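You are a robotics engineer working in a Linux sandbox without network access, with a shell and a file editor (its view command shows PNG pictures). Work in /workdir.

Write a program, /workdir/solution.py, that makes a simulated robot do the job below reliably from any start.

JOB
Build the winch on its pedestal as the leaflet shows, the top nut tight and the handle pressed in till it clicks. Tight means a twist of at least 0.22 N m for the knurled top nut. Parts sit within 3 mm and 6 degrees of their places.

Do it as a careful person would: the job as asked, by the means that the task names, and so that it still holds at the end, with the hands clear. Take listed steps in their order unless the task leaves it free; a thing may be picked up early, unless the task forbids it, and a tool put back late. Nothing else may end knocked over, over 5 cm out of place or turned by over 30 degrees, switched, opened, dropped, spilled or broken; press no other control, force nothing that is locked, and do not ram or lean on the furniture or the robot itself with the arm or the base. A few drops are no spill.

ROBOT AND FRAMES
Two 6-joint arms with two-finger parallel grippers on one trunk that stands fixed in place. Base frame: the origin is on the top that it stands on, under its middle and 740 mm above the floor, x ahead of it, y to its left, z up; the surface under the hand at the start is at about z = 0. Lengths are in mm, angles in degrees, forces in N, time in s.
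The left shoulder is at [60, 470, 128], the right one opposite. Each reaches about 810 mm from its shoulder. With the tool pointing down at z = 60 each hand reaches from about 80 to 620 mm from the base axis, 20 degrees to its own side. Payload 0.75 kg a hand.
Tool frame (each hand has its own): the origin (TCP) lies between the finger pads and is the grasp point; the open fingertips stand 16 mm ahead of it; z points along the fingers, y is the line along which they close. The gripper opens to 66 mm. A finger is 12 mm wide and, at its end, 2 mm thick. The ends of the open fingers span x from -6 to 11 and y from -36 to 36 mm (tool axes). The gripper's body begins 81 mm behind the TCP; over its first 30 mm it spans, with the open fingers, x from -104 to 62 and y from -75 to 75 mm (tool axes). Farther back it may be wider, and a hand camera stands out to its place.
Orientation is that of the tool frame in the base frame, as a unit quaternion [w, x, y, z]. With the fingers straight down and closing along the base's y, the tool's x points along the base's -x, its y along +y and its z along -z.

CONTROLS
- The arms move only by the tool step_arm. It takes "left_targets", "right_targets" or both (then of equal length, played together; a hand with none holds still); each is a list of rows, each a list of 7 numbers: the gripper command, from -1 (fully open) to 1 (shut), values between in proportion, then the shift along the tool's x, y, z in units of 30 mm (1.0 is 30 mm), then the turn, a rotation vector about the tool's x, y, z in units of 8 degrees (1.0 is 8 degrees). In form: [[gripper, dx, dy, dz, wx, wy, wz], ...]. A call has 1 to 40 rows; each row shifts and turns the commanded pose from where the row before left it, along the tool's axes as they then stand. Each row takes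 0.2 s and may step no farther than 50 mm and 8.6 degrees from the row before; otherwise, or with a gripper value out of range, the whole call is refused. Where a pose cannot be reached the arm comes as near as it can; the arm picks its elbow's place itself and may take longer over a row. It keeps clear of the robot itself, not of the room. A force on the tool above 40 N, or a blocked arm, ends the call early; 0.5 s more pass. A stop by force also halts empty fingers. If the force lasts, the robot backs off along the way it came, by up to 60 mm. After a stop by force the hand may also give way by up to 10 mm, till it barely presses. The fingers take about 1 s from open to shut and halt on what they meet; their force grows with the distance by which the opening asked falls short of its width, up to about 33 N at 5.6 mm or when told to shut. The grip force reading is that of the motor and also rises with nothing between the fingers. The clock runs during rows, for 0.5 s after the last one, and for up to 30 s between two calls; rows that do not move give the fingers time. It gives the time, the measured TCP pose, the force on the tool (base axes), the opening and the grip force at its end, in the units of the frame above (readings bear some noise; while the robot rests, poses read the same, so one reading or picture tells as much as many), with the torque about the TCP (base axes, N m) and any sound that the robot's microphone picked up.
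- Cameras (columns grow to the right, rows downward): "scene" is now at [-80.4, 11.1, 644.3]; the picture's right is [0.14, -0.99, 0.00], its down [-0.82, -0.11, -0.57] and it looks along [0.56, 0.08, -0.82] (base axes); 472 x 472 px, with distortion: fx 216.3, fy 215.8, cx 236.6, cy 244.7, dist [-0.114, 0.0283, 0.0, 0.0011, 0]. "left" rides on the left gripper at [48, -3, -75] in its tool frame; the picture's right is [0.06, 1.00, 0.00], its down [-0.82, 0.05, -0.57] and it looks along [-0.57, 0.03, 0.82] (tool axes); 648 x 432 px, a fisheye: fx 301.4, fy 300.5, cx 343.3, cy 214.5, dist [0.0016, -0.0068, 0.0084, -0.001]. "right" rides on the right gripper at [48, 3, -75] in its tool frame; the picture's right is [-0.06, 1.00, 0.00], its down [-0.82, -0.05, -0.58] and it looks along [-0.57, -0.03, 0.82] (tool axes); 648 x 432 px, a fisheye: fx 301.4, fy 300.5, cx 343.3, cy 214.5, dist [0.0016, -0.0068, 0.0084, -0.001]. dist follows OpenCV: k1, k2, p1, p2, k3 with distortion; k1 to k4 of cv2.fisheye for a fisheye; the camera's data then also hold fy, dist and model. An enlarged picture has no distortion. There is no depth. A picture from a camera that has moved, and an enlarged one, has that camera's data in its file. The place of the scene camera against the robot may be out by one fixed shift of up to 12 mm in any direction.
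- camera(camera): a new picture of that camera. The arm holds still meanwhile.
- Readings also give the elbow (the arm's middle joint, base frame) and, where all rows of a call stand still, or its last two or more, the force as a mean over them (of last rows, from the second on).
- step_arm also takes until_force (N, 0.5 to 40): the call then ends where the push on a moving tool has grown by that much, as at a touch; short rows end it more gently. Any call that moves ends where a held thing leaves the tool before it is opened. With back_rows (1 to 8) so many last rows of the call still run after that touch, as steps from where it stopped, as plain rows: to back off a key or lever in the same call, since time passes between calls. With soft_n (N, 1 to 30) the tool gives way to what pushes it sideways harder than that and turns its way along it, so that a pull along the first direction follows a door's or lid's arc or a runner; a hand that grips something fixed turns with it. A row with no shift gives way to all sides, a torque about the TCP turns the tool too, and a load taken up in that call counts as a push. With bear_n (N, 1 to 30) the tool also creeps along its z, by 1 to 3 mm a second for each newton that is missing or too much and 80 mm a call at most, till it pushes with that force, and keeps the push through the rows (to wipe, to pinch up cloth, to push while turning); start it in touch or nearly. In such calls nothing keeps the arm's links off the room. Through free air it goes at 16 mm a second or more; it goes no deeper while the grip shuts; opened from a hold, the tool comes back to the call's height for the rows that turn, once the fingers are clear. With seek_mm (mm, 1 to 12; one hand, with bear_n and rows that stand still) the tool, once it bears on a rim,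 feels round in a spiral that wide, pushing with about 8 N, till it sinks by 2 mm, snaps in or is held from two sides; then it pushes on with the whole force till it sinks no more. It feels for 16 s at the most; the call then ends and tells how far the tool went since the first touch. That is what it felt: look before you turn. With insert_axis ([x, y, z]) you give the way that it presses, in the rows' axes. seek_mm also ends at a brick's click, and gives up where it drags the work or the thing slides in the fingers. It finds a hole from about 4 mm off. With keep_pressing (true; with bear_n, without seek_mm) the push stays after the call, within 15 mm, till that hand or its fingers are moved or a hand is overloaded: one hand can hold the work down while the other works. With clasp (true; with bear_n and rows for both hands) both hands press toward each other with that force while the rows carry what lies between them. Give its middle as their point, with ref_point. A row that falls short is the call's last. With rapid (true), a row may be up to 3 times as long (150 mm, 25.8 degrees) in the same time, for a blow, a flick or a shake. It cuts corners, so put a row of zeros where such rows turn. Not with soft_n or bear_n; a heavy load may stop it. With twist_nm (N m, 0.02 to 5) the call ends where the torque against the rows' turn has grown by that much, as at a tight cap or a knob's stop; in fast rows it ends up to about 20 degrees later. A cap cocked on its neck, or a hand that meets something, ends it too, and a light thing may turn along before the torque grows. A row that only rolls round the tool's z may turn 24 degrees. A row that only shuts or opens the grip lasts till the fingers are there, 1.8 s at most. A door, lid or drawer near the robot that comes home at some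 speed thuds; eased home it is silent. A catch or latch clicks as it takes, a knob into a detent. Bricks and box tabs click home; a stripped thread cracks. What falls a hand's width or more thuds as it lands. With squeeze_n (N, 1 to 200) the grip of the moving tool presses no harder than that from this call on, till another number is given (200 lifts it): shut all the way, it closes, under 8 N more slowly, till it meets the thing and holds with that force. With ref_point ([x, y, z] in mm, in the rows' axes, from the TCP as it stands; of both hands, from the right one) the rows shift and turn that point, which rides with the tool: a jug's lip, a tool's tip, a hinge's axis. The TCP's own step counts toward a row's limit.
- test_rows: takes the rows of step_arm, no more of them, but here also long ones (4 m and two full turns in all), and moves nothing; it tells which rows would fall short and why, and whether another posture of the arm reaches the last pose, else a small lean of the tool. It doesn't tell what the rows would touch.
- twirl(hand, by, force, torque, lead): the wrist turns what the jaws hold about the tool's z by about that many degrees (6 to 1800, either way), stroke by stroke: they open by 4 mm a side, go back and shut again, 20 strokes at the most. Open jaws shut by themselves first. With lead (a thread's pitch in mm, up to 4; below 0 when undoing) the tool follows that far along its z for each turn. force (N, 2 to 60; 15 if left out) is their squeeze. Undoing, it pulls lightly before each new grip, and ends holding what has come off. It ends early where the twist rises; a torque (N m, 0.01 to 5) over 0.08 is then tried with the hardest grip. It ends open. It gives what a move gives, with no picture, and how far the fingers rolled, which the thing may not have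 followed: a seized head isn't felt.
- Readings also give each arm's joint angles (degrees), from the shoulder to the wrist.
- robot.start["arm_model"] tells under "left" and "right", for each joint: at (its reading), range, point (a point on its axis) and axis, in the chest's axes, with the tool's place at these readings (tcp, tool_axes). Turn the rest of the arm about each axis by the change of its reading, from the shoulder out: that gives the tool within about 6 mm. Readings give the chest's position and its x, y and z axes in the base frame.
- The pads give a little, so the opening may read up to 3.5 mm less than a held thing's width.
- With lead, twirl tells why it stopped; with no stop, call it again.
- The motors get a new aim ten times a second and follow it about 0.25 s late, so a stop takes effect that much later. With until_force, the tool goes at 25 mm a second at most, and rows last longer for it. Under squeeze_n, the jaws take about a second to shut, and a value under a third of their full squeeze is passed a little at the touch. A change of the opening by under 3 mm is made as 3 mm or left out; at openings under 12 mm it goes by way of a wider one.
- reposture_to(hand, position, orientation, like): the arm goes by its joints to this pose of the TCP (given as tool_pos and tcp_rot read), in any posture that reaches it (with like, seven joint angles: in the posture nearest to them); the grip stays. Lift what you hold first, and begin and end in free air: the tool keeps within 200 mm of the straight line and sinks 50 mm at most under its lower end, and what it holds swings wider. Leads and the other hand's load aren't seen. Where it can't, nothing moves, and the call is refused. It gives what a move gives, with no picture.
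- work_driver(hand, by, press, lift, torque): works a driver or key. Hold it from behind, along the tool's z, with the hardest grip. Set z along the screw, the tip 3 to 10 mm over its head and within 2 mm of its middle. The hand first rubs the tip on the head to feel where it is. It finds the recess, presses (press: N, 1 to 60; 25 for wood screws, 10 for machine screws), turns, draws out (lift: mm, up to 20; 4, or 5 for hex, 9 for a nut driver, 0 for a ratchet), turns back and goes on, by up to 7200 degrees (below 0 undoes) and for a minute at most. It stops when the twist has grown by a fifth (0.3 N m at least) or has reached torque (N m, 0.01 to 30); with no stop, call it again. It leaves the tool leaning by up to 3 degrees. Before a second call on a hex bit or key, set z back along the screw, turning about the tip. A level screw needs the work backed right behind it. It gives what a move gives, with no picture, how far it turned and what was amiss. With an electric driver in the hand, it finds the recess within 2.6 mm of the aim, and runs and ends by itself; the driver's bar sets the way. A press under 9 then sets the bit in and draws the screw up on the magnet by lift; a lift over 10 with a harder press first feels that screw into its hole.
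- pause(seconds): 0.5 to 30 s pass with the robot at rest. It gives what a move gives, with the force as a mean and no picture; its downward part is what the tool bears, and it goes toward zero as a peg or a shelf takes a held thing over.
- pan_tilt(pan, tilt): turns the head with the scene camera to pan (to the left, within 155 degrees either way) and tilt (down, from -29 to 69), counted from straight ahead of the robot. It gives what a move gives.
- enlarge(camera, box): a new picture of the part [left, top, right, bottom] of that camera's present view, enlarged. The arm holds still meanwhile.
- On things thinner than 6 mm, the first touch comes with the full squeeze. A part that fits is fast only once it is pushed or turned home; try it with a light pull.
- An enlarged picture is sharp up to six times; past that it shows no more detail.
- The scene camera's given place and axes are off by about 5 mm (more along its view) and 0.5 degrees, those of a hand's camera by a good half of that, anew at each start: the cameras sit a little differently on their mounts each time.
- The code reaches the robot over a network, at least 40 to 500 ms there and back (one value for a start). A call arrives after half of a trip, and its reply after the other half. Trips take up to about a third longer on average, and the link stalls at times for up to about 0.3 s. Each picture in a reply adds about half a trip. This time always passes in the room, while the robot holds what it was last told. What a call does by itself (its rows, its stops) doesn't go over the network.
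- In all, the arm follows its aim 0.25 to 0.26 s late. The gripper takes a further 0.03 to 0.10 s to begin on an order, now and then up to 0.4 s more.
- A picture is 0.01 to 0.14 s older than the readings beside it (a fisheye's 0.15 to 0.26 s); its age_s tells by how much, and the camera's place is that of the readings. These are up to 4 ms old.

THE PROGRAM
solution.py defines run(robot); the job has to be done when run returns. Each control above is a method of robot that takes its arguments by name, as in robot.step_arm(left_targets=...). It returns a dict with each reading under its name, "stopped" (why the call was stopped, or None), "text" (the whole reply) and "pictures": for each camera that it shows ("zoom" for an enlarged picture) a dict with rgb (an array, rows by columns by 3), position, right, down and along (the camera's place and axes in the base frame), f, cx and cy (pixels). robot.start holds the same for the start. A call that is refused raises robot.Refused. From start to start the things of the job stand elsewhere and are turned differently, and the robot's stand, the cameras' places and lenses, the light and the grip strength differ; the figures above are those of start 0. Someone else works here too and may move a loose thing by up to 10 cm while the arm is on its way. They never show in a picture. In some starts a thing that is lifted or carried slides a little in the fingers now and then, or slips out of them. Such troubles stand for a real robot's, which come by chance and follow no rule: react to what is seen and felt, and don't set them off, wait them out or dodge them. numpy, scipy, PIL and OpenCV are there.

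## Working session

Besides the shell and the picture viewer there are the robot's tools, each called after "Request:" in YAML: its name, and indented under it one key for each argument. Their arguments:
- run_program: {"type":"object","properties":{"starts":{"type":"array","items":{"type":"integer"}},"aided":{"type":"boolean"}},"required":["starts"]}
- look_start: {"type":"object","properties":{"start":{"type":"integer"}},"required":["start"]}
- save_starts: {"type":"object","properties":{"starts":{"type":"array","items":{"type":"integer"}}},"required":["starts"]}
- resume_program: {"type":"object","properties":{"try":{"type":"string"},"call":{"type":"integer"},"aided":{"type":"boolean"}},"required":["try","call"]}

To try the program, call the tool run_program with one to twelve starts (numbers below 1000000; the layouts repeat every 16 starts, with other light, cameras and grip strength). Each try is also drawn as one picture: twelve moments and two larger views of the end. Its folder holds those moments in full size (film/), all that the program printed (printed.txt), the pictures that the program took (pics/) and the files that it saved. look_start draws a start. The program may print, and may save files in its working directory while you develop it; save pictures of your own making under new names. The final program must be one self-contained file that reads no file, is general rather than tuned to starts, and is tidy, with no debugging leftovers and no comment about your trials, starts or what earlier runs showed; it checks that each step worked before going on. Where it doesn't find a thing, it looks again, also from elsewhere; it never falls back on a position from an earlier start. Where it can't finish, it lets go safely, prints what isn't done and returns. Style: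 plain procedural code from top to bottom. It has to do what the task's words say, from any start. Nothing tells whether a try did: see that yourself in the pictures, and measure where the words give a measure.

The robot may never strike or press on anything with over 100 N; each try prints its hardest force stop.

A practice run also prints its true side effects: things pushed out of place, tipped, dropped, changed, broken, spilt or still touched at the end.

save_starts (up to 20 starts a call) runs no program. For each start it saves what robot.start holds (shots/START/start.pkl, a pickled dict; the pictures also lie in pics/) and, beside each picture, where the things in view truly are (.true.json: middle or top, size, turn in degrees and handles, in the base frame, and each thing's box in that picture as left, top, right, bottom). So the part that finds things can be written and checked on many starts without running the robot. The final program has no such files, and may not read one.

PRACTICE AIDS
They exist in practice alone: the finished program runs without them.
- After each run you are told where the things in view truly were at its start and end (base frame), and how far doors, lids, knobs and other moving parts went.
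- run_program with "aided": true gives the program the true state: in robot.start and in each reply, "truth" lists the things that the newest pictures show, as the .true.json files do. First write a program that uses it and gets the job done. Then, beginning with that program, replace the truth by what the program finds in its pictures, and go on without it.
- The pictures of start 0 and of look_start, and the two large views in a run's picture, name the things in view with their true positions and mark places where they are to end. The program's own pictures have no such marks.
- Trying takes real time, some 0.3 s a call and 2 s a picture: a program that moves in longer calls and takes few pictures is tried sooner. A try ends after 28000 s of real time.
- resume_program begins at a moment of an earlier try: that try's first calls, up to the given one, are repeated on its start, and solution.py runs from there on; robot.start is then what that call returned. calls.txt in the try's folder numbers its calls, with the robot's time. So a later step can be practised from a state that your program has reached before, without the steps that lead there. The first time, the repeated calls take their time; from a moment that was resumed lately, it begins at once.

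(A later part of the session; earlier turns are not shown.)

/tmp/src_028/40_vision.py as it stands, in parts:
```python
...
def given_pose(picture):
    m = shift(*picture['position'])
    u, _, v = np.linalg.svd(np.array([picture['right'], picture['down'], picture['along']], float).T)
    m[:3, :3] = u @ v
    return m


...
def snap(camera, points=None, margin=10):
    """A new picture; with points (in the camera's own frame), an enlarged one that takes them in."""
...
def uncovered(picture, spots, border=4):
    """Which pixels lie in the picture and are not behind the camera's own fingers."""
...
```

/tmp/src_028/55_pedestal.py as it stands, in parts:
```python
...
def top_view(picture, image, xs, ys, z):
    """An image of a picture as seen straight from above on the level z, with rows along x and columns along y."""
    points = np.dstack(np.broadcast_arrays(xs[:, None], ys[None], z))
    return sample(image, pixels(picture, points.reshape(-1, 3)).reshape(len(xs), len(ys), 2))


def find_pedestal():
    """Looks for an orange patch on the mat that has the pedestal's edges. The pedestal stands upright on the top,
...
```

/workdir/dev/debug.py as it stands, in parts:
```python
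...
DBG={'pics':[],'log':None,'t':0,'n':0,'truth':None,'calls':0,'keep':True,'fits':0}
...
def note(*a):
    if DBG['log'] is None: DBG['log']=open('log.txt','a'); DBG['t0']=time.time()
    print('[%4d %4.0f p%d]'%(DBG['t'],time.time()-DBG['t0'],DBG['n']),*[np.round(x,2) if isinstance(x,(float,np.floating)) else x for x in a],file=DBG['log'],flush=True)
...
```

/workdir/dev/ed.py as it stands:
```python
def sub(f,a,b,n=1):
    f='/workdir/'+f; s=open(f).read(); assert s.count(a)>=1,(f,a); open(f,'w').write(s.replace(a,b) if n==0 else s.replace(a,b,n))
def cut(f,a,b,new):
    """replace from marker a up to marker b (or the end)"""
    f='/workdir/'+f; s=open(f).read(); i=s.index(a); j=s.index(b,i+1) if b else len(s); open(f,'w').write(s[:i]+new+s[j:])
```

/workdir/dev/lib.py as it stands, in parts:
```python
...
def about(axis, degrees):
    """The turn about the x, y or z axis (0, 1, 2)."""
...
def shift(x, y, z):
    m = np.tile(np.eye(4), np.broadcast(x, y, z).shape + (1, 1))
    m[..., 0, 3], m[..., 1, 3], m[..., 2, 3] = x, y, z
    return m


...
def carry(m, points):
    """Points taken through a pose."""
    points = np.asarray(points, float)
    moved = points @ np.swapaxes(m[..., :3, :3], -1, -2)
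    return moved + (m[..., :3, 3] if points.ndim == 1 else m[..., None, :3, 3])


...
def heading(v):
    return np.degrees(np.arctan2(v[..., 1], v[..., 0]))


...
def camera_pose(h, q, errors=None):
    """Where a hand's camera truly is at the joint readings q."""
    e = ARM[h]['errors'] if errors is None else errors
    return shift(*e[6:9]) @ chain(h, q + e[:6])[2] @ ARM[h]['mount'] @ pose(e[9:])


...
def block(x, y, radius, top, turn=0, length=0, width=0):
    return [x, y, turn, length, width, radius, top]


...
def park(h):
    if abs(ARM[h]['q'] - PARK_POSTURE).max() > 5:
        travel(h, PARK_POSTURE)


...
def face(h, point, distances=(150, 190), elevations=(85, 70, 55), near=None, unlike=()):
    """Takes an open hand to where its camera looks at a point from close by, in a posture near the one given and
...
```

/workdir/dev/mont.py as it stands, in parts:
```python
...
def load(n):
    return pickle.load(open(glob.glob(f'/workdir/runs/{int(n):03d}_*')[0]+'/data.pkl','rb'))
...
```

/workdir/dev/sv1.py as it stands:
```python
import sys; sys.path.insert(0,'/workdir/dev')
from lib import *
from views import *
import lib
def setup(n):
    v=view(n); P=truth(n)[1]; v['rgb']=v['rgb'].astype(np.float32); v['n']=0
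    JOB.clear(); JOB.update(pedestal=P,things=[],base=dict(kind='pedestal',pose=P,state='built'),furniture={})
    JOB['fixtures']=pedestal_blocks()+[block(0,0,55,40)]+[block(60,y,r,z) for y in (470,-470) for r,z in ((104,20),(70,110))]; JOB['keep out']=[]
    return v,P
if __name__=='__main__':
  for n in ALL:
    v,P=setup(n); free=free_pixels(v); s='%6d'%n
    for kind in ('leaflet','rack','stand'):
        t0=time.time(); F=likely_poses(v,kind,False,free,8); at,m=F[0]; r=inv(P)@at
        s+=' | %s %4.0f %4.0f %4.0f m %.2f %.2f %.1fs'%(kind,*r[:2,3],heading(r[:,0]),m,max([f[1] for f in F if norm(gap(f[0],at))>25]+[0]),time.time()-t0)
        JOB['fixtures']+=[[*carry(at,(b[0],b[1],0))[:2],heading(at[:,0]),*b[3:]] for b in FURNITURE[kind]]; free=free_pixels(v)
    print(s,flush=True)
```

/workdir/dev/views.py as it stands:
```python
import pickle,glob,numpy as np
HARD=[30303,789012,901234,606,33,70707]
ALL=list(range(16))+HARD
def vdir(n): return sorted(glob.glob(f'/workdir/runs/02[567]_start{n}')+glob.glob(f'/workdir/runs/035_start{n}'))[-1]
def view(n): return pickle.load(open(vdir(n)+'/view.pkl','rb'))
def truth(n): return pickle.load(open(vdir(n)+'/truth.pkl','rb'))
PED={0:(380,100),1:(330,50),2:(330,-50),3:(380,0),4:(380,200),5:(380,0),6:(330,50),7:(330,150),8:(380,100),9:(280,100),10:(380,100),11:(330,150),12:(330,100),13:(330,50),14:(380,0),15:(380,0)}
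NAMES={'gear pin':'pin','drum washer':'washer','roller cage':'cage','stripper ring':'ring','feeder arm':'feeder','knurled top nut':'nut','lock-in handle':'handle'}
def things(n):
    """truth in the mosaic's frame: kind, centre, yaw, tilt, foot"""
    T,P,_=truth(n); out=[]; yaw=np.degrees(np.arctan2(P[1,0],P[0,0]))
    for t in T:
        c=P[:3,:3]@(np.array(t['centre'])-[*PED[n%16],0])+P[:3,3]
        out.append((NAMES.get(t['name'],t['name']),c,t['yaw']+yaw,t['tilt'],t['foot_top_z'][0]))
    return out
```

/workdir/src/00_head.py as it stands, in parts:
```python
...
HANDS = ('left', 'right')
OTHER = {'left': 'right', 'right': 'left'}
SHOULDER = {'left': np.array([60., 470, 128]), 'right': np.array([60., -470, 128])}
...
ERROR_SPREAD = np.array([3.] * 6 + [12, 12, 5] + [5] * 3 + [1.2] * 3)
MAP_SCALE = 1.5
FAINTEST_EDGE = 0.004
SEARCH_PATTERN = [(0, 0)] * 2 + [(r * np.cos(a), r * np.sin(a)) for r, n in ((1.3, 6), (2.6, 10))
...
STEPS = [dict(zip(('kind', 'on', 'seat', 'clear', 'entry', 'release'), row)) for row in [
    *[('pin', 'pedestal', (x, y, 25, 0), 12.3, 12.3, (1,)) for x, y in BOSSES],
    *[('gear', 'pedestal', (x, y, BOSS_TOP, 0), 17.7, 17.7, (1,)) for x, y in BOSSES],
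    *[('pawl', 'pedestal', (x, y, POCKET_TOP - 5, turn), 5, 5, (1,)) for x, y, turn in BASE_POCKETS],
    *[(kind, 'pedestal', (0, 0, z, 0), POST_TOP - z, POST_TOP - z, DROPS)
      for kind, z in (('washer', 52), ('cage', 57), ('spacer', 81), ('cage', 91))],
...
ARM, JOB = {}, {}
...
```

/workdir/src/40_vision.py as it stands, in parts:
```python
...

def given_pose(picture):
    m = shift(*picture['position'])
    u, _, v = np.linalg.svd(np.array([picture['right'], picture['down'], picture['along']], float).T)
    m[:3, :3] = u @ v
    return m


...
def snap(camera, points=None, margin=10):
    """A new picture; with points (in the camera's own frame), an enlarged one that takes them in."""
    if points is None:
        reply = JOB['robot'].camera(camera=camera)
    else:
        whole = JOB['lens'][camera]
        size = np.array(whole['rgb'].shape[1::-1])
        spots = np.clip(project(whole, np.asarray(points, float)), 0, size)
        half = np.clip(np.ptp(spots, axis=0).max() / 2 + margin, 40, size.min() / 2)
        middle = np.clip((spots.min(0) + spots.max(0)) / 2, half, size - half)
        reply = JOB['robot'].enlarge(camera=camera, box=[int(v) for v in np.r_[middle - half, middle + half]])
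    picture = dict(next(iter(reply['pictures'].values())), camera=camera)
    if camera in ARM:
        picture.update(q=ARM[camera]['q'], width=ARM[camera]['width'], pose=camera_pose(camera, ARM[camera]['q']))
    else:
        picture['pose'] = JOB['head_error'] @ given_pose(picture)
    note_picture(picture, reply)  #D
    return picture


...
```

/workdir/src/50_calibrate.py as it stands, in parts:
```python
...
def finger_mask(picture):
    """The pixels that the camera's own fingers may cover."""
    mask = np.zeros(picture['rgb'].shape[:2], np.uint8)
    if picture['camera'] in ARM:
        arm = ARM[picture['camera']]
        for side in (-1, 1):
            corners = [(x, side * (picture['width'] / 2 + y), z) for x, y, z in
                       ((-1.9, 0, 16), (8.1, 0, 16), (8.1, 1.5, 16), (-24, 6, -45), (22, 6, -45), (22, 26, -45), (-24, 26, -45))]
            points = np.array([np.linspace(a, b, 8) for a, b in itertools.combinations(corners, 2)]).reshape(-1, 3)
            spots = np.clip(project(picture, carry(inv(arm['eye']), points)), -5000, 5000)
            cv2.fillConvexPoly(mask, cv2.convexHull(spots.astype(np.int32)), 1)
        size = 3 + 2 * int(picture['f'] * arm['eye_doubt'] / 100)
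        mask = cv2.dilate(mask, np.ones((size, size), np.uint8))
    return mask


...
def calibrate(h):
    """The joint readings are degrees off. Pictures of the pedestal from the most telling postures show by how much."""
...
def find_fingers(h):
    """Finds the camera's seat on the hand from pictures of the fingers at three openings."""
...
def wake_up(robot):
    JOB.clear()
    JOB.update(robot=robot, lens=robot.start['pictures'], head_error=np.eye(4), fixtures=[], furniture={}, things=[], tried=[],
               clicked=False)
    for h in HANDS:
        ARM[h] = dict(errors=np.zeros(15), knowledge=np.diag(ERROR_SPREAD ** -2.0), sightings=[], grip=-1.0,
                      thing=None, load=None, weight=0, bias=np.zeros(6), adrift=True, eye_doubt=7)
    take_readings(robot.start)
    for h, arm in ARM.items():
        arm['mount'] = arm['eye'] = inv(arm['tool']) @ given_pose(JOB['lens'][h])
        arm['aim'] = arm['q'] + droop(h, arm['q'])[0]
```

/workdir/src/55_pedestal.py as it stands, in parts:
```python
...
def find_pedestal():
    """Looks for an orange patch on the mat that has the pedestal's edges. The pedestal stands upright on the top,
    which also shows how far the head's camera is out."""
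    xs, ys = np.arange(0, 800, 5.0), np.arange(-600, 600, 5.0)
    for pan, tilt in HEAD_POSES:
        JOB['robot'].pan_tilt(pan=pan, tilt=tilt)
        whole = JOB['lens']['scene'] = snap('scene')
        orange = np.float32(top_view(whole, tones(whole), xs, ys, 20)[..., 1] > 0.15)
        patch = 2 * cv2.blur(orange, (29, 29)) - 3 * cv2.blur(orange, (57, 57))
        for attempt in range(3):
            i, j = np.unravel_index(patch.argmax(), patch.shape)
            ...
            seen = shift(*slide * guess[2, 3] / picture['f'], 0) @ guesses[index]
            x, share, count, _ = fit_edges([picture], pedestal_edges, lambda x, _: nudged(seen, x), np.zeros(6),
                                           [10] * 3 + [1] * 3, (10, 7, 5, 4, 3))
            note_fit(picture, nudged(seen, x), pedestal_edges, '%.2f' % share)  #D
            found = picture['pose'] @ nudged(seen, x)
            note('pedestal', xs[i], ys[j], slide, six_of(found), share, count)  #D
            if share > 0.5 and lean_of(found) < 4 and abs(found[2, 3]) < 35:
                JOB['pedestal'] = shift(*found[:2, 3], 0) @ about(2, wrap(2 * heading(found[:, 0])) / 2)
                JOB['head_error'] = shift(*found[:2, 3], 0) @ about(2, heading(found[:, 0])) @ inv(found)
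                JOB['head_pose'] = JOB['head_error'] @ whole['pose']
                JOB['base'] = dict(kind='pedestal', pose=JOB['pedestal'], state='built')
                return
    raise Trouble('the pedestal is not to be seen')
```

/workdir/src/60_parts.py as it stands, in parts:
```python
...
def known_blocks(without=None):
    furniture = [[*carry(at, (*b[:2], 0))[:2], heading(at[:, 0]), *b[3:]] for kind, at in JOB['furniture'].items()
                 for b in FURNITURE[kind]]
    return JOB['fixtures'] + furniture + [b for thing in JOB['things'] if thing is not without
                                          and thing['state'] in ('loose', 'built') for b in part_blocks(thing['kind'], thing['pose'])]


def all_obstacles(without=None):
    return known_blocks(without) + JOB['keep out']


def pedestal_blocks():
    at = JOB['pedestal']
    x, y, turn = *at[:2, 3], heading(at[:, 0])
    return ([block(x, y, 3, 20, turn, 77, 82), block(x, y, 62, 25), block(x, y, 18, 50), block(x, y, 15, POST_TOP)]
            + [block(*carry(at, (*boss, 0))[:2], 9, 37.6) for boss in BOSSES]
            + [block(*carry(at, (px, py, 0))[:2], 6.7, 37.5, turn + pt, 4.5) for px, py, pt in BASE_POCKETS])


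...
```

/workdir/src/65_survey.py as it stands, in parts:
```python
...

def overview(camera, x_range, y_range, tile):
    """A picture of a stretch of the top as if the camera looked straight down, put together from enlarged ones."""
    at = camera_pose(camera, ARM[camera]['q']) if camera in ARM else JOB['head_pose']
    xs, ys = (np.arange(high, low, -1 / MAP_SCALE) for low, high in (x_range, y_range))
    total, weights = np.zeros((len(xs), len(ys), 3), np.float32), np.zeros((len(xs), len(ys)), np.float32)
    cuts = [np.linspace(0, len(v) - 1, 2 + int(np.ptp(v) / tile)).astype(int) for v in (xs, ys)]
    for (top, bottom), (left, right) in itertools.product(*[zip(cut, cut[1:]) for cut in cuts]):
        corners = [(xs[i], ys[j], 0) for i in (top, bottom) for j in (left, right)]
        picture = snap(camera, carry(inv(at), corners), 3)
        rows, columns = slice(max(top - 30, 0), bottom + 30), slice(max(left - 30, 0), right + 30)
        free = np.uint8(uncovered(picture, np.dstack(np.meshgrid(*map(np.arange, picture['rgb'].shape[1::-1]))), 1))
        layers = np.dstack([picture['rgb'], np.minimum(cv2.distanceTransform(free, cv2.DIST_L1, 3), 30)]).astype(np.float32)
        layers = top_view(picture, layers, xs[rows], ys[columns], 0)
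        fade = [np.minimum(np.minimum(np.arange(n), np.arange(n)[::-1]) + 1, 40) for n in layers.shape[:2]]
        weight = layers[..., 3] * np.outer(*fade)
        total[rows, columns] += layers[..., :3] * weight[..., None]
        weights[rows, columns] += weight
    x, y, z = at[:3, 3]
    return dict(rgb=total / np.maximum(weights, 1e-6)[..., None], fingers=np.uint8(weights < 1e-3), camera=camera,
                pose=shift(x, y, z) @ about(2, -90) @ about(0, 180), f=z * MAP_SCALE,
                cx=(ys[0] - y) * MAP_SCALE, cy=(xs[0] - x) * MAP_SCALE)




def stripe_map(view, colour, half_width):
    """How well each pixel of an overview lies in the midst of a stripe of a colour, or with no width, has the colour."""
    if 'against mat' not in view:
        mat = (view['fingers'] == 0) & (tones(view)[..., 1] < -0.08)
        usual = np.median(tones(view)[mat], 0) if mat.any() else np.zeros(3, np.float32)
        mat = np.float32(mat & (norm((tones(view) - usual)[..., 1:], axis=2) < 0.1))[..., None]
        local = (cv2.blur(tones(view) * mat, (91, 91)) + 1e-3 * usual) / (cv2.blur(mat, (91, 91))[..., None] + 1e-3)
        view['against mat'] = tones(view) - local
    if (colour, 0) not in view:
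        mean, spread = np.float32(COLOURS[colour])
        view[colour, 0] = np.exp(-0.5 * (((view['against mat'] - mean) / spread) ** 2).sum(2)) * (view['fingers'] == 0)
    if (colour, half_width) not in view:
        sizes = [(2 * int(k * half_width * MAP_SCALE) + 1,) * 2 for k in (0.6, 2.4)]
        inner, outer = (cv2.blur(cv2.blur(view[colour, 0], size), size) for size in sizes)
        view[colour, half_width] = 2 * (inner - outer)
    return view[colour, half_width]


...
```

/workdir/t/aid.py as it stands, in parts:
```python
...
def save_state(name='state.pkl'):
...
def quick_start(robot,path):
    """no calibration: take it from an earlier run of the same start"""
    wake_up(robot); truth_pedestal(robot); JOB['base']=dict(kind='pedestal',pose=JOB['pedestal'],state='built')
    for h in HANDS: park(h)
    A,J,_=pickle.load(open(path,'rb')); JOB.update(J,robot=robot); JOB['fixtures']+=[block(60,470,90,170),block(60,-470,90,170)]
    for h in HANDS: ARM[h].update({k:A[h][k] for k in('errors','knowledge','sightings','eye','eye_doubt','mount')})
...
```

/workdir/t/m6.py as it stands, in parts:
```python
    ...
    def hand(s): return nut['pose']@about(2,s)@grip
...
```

View /workdir/v/a.png

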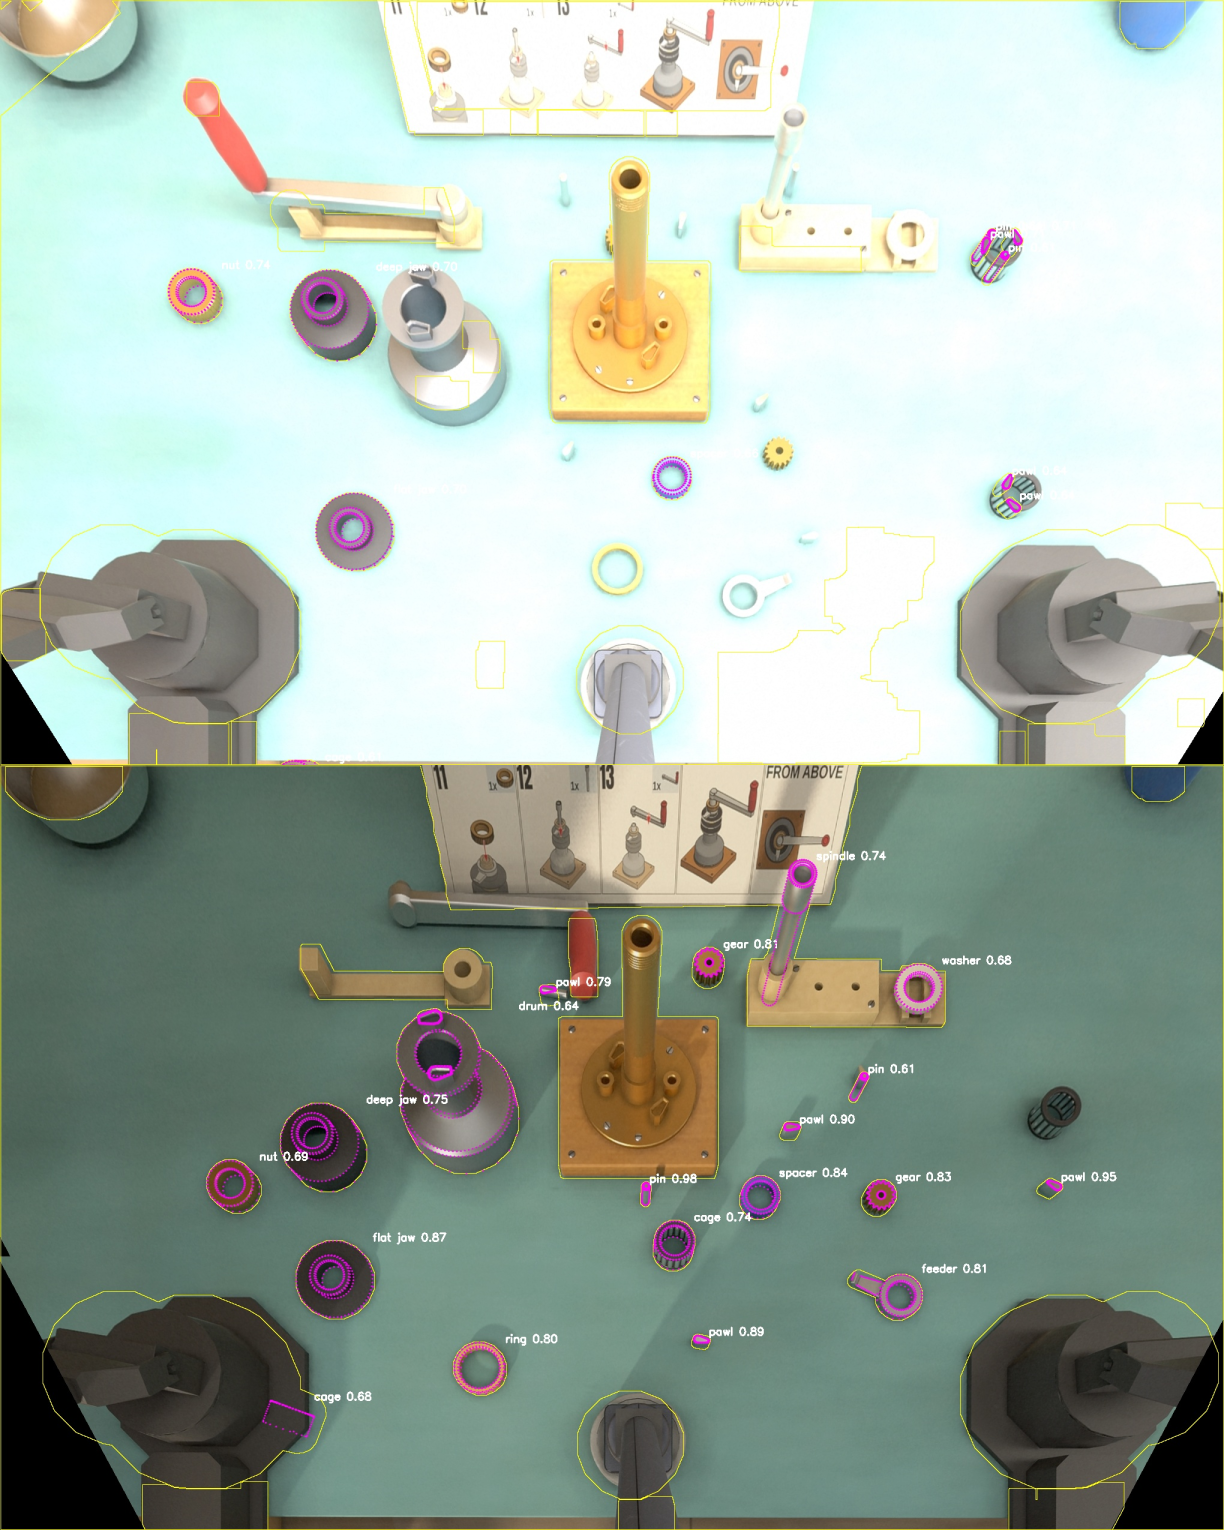

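View /workdir/start0/pics/000_left.png

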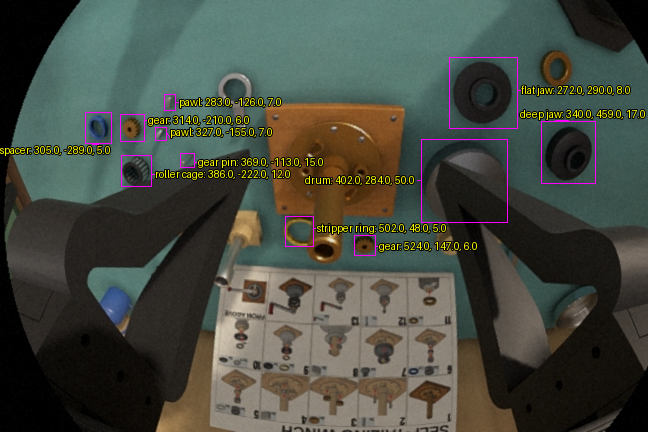

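```bash
cd /workdir && python - <<'E'
import sys; sys.path.insert(0,'dev')
from sv1 import *
import pickle
pts=[]
for n in range(16):
    T,F=pickle.load(open('/tmp/sv/%d.pkl'%n,'rb'))
    for t in T:
        if t['state']=='loose' and t.get('merit',0)>0.7: pts.append((t['kind'],*t['pose'][:2,3].round(),n))
P=np.array([p[1:3] for p in pts]); print(P.min(0),P.max(0))
for k,s in ((0,1),(0,-1),(1,1),(1,-1)): print([(p[0],int(p[1]),int(p[2]),p[3]) for p in sorted(pts,key=lambda p:s*p[1+k])[:6]])
E
cat dev/fake.py; python -c "
import pickle,glob
p=pickle.load(open(sorted(glob.glob('/workdir/runs/032_start2/pk/*.pkl'))[0],'rb')); print(p['rgb'].shape,p['f'],p['cx'],p['cy'],p.keys())"
```

```text
[ -94. -462.] [719. 682.]
[('spindle', -94, 152, 15), ('pawl', -36, -44, 12), ('pin', -25, 50, 2), ('cage', 5, 167, 9), ('flat jaw', 20, 270, 13), ('flat jaw', 25, 268, 9)]
[('pin', 719, 682, 10), ('pin', 670, -294, 5), ('spacer', 658, -139, 10), ('pin', 653, -161, 0), ('handle', 640, 384, 8), ('pin', 612, -104, 7)]
[('pawl', 289, -462, 14), ('cage', 368, -462, 14), ('spacer', 263, -432, 2), ('cage', 209, -425, 15), ('cage', 469, -400, 15), ('spacer', 536, -396, 3)]
[('pin', 719, 682, 10), ('deep jaw', 344, 586, 11), ('flat jaw', 177, 577, 12), ('nut', 173, 573, 7), ('nut', 261, 573, 13), ('flat jaw', 300, 570, 7)]
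"""a crude stand-in for the robot (blank pictures, measure() returns its guess), to shake out bugs"""
import pickle,sys,os,numpy as np
FK=os.environ.get('FK','/tmp/fk'); os.makedirs(FK,exist_ok=True); os.chdir(FK)
if os.path.exists('log.txt'): os.remove('log.txt')
G={'__name__':'sol'}; exec(compile(open('/workdir/solution.py').read(),'solution.py','exec'),G); globals().update({k:v for k,v in G.items() if k!='__name__'})
DBG['keep']=False
class Robot:
    class Refused(Exception): pass
    def __init__(s,n,state=None):
        s.start=pickle.load(open(f'/workdir/shots/{n}/start.pkl','rb')); s.t=0; s.calls=0; s.pics=0; s.rows=0; s.w={h:66. for h in HANDS}; s.cmd={}; s.twist=0
        for h in HANDS:
            if state: s.cmd[h]=chain(h,state[h]['aim'])[2]
            else:
                q=np.delete(s.start[h+'_joint angles'],2); s.cmd[h]=chain(h,q+droop(h,q)[0])[2]
        if state: s.start.update(s.reply())
        s.start.setdefault('truth',[])
    def reply(s,stopped=None):
        r=dict(time_s=s.t,stopped=stopped,text='',truth=[])
        for h in HANDS:
            a=solve_chain(h,s.cmd[h]); assert np.isfinite(a).all(),'out of reach'
            q=a-droop(h,a)[0]; q=a-droop(h,q)[0]; T=chain(h,q)[2]
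            r.update({h+'_tool_pos':T[:3,3].tolist(),h+'_tcp_rot':np.roll(Rotation.from_matrix(T[:3,:3]).as_quat(),1).tolist(),h+'_grip_width':s.w[h],h+'_force':[0,0,0],h+'_moment':[0,0,0],h+'_finger_force':0,h+'_joint angles':np.insert(q,2,0).tolist()})
        return r
    def step_arm(s,left_targets=None,right_targets=None,**k):
        s.calls+=1; stopped=None
        for h,rows in (('left',left_targets),('right',right_targets)):
            if not rows: continue
            assert 1<=len(rows)<=40
            for row in rows:
                d=np.array(row[1:])*[30,30,30,8,8,8]; assert np.isfinite(d).all() and norm(d[:3])<=50 and norm(d[3:])<=8.6 and abs(row[0])<=1,d
                s.cmd[h]=s.cmd[h]@pose(d); s.t+=0.2; s.rows+=1
            w=33*(1-row[0])
            if w<1:
                tip=carry(hand_pose(h),(3,0,10))
                near=[t for t in JOB['things'] if t['state']=='held' and t['hand']==h] or sorted(JOB['things'],key=lambda t:min(norm(carry(pose_of(t),p)-tip) for p in ((0,0,height_of(t['kind'])-5),(0,0,height_of(t['kind'])/2),(BALANCE*(t['kind']=='handle'),0,height_of(t['kind'])-5))))
                w=KINDS[near[0]['kind']]['width']-1.5 if near and s.w[h]>5 else 0
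            s.w[h]=w
        if 'twist_nm' in k:
            s.twist+=1
            if s.twist>8: stopped='twist'
        s.t+=0.5; return s.reply(stopped)
    def reposture_to(s,hand,position,orientation,like=None):
        T=shift(*position); T[:3,:3]=Rotation.from_quat(np.roll(orientation,-1)).as_matrix(); s.cmd[hand]=T; s.calls+=1; return s.reply()
    def camera(s,camera,box=None):
        s.pics+=1; return dict(s.reply(),pictures={camera:dict(s.start['pictures'][camera])})
    enlarge=camera
    def pan_tilt(s,pan,tilt): return s.reply()
    def pause(s,seconds): return s.reply()
def blind():
    G['measure']=lambda pictures,thing,*a,**k:(pose_of(thing),0.9)
(648, 648, 3) 473.6 320.7 440.2 dict_keys(['position', 'right', 'down', 'along', 'f', 'cx', 'cy', 'age_s', 'rgb', 'camera', 'q', 'width', 'pose', 'n', 'truth'])
```

```bash
cd /workdir && python - <<'E'
import sys; sys.path.insert(0,'dev')
from ed import *
f='src/65_survey.py'
cut(f,'def overview(','def stripe_map(','''def overview(h, point):
    """A picture of the top round a point as if a hand's camera looked straight down, put together from enlarged ones."""
    at = camera_pose(h, ARM[h]['q'])
    xs, ys = (np.arange(v + VIEW_REACH, v - VIEW_REACH, -1 / MAP_SCALE) for v in point[:2])
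    total, weights = np.zeros((len(xs), len(ys), 3), np.float32), np.zeros((len(xs), len(ys), 1), np.float32)
    for rows, columns in itertools.product((slice(len(xs) // 2 + 20), slice(len(xs) // 2 - 20, None)), repeat=2):
        picture = snap(h, carry(inv(at), [(xs[rows][i], ys[columns][j], 0) for i in (0, -1) for j in (0, -1)]), 0)
        free = np.uint8(uncovered(picture, np.dstack(np.meshgrid(*map(np.arange, picture['rgb'].shape[1::-1]))), 1))
        layers = np.dstack([picture['rgb'], np.minimum(cv2.distanceTransform(free, cv2.DIST_L1, 3), 30)]).astype(np.float32)
        layers = top_view(picture, layers, xs[rows], ys[columns], 0)
        total[rows, columns] += layers[..., :3] * layers[..., 3:]
        weights[rows, columns] += layers[..., 3:]
    x, y, z = at[:3, 3]
    return dict(rgb=total / np.maximum(weights, 1e-6), fingers=np.uint8(weights[..., 0] < 1), camera=h,
                pose=shift(x, y, z) @ about(2, -90) @ about(0, 180), f=z * MAP_SCALE,
                cx=(ys[0] - y) * MAP_SCALE, cy=(xs[0] - x) * MAP_SCALE)


def tour(lookouts):
    """Overviews of the top round some points, each by the nearer hand."""
    views = []
    for x, y in lookouts:
        h = 'left' if y > 0 else 'right'
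        try:
            park(OTHER[h])
            face(h, np.array([x, y, 0]), (460,), (85, 75, 65, 55))
        except Trouble:
            continue
        views.append(overview(h, (x, y)))
    return views


''')
sub('src/00_head.py','MAP_SCALE = 1.5\n','MAP_SCALE, VIEW_REACH = 1.5, 330\nLOOKOUTS = [(200, 450), (480, 450), (480, 190), (200, 190), (200, -70), (480, -70), (480, -330), (200, -330)]\n')
sub('src/50_calibrate.py',"(22, 26, -45), (-24, 26, -45))]","(22, 26, -45), (-24, 26, -45),\n                        (19, 4, -66), (19, 26, -66))]")
sub('src/50_calibrate.py','''    JOB.update(robot=robot, lens=robot.start['pictures'], head_error=np.eye(4), fixtures=[], furniture={}, things=[], tried=[],
               clicked=False)
''','''    JOB.update(robot=robot, lens=robot.start['pictures'], fixtures=[], furniture={}, unknown=[], tried=[], clicked=False,
               things=[dict(kind=step['kind'], state='lost', pose=np.eye(4)) for step in STEPS])
''')
sub('src/40_vision.py',"JOB['head_error'] @ given_pose(picture)","given_pose(picture)")
sub('src/55_pedestal.py','''                JOB['head_error'] = shift(*found[:2, 3], 0) @ about(2, heading(found[:, 0])) @ inv(found)
                JOB['head_pose'] = JOB['head_error'] @ whole['pose']
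''','')
sub('src/55_pedestal.py','''edges. The pedestal stands upright on the top,
    which also shows how far the head's camera is out."""''','''edges."""''')
sub('src/55_pedestal.py',"state='built')\n","state='built')\n                JOB['fixtures'] = pedestal_blocks()\n")
sub('src/60_parts.py','''    return known_blocks(without) + JOB['keep out']
''','''    bases = [block(*SHOULDER[h][:2] + ARM[h]['errors'][6:8], 112, 200) for h in HANDS]
    return known_blocks(without) + JOB['unknown'] + bases + [block(-45, 0, 65, 700)]
''')
E
cat dev/ed.py
cat > t/m11.py <<'E'
def unsurveyed(near, far):
    return [block(300, 0, 5, near, 0, 600, 800), block(far + 250, 0, 5, 280, 0, 250, 800)]
def run(robot):
    wake_up(robot); DBG['keep']=False; DBG['draw']=False
    JOB['unknown']=unsurveyed(190, 500)
    for h in HANDS: park(h)
    find_pedestal()
    JOB['unknown']=unsurveyed(140, JOB['pedestal'][0,3]+190)
    for h in HANDS:
        note('fingers ok', find_fingers(h)); calibrate(h); park(h)
    views=tour(LOOKOUTS); note('toured',len(views))
    for h in HANDS: park(h)
    for v in views: v['rgb']=v['rgb'].round().astype(np.uint8)
    pickle.dump((views,robot.start['truth']),open('views.pkl','wb')); save_state()
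E
python build.py t/aid.py t/m11.py
```

```text
def sub(f,a,b,n=1):
    f='/workdir/'+f; s=open(f).read(); assert s.count(a)>=1,(f,a); open(f,'w').write(s.replace(a,b) if n==0 else s.replace(a,b,n))
def cut(f,a,b,new):
    """replace from marker a up to marker b (or the end)"""
    f='/workdir/'+f; s=open(f).read(); i=s.index(a); j=s.index(b,i+1) if b else len(s); open(f,'w').write(s[:i]+new+s[j:])
2005 lines
```

Request:
run_program:
  starts: [7]
  aided: true

```text
start 7: the program ran to its end; ended at 182 s after 107 calls; force stops 0; side effects: none; picture: runs/036_start7/film.png
truly, at the start (base frame, mm): gear pin middle [156.0, 159.0, 15.0], turned 41.0 degrees; gear middle [450.0, 99.0, 6.0], turned -2.0 degrees; gear pin middle [610.0, -106.0, 15.0], turned -145.0 degrees; gear middle [226.0, -90.0, 6.0], turned -11.0 degrees; pawl middle [225.0, 34.0, 7.0], turned 1.0 degrees; pawl middle [403.0, -213.0, 7.0], turned -146.0 degrees; pawl middle [267.0, 26.0, 7.0], turned -22.0 degrees; pawl middle [311.0, 26.0, 7.0], turned -92.0 degrees; drum washer middle [442.0, -153.0, 15.0], turned -93.0 degrees; roller cage middle [365.0, 13.0, 12.0], turned 90.0 degrees; roller cage middle [174.0, 8.0, 12.0], turned 77.0 degrees; spacer middle [180.0, -280.0, 5.0], turned 28.0 degrees; drum middle [291.0, 387.0, 50.0], turned -74.0 degrees; deep jaw middle [616.0, 509.0, 17.0], turned -87.0 degrees; stripper ring middle [214.0, 258.0, 5.0], turned -62.0 degrees; flat jaw middle [295.0, 568.0, 8.0], turned 94.0 degrees
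truly, at the end (base frame, mm): gear pin middle [156.0, 159.0, 15.0], turned 41.0 degrees; gear middle [450.0, 99.0, 6.0], turned -2.0 degrees; gear pin middle [610.0, -106.0, 15.0], turned -145.0 degrees; gear middle [226.0, -90.0, 6.0], turned -11.0 degrees; pawl middle [225.0, 34.0, 7.0], turned 1.0 degrees; pawl middle [403.0, -213.0, 7.0], turned -146.0 degrees; pawl middle [267.0, 26.0, 7.0], turned -22.0 degrees; pawl middle [311.0, 26.0, 7.0], turned -92.0 degrees; drum washer middle [442.0, -153.0, 15.0], turned -93.0 degrees; roller cage middle [365.0, 13.0, 12.0], turned 90.0 degrees; roller cage middle [174.0, 8.0, 12.0], turned 77.0 degrees; spacer middle [180.0, -280.0, 5.0], turned 28.0 degrees; drum middle [291.0, 387.0, 50.0], turned -74.0 degrees; deep jaw middle [616.0, 509.0, 17.0], turned -87.0 degrees; stripper ring middle [214.0, 258.0, 5.0], turned -62.0 degrees; flat jaw middle [295.0, 568.0, 8.0], turned 94.0 degrees
```

```bash
cd /workdir && grep -v sight runs/036_start7/log.txt | cut -c1-200 | grep -v ' arm ' | tail; cat > dev/tv.py <<'E'
import sys,pickle,glob,cv2,numpy as np
def tdir(n): return sorted(glob.glob(f'/workdir/runs/*_start{n}/views.pkl'))[-1][:-10]
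def tour_of(n): return pickle.load(open(tdir(n)+'/views.pkl','rb'))
if __name__=='__main__':
    V,_=tour_of(int(sys.argv[1])); ims=[cv2.resize((255*(v['rgb']/255.)**.7).astype(np.uint8)[:,:,::-1],None,fx=.48,fy=.48,interpolation=cv2.INTER_AREA) for v in V]
    print([v['pose'][:3,3].round().tolist() for v in V])
    cv2.imwrite('/workdir/v/a.png',np.vstack([np.hstack([ims[i] for i in r]) for r in ((1,2,5,6),(0,3,4,7))]))
E
python dev/tv.py 7
```

```text
[   8    0 p2] pedestal 320.0 165.0 [ 24. -20.] [331.99 151.99   2.74  -0.11   0.87  -0.1 ] 0.91 334
[  15    3 p5] fingers left [-1.68 -1.3   1.75 -0.1  -0.02  0.17] 0.88
[  15    3 p5] fingers ok True
[  87   30 p19] fingers right [-1.07  1.71  3.43 -0.12 -0.04 -0.04] 0.96
[  87   30 p19] fingers ok True
[ 176   82 p62] toured 8
[[207.0, 410.0, 456.0], [451.0, 475.0, 461.0], [500.0, 307.0, 445.0], [222.0, 222.0, 459.0], [179.0, -192.0, 444.0], [299.0, -134.0, 417.0], [372.0, -289.0, 443.0], [221.0, -295.0, 460.0]]
```

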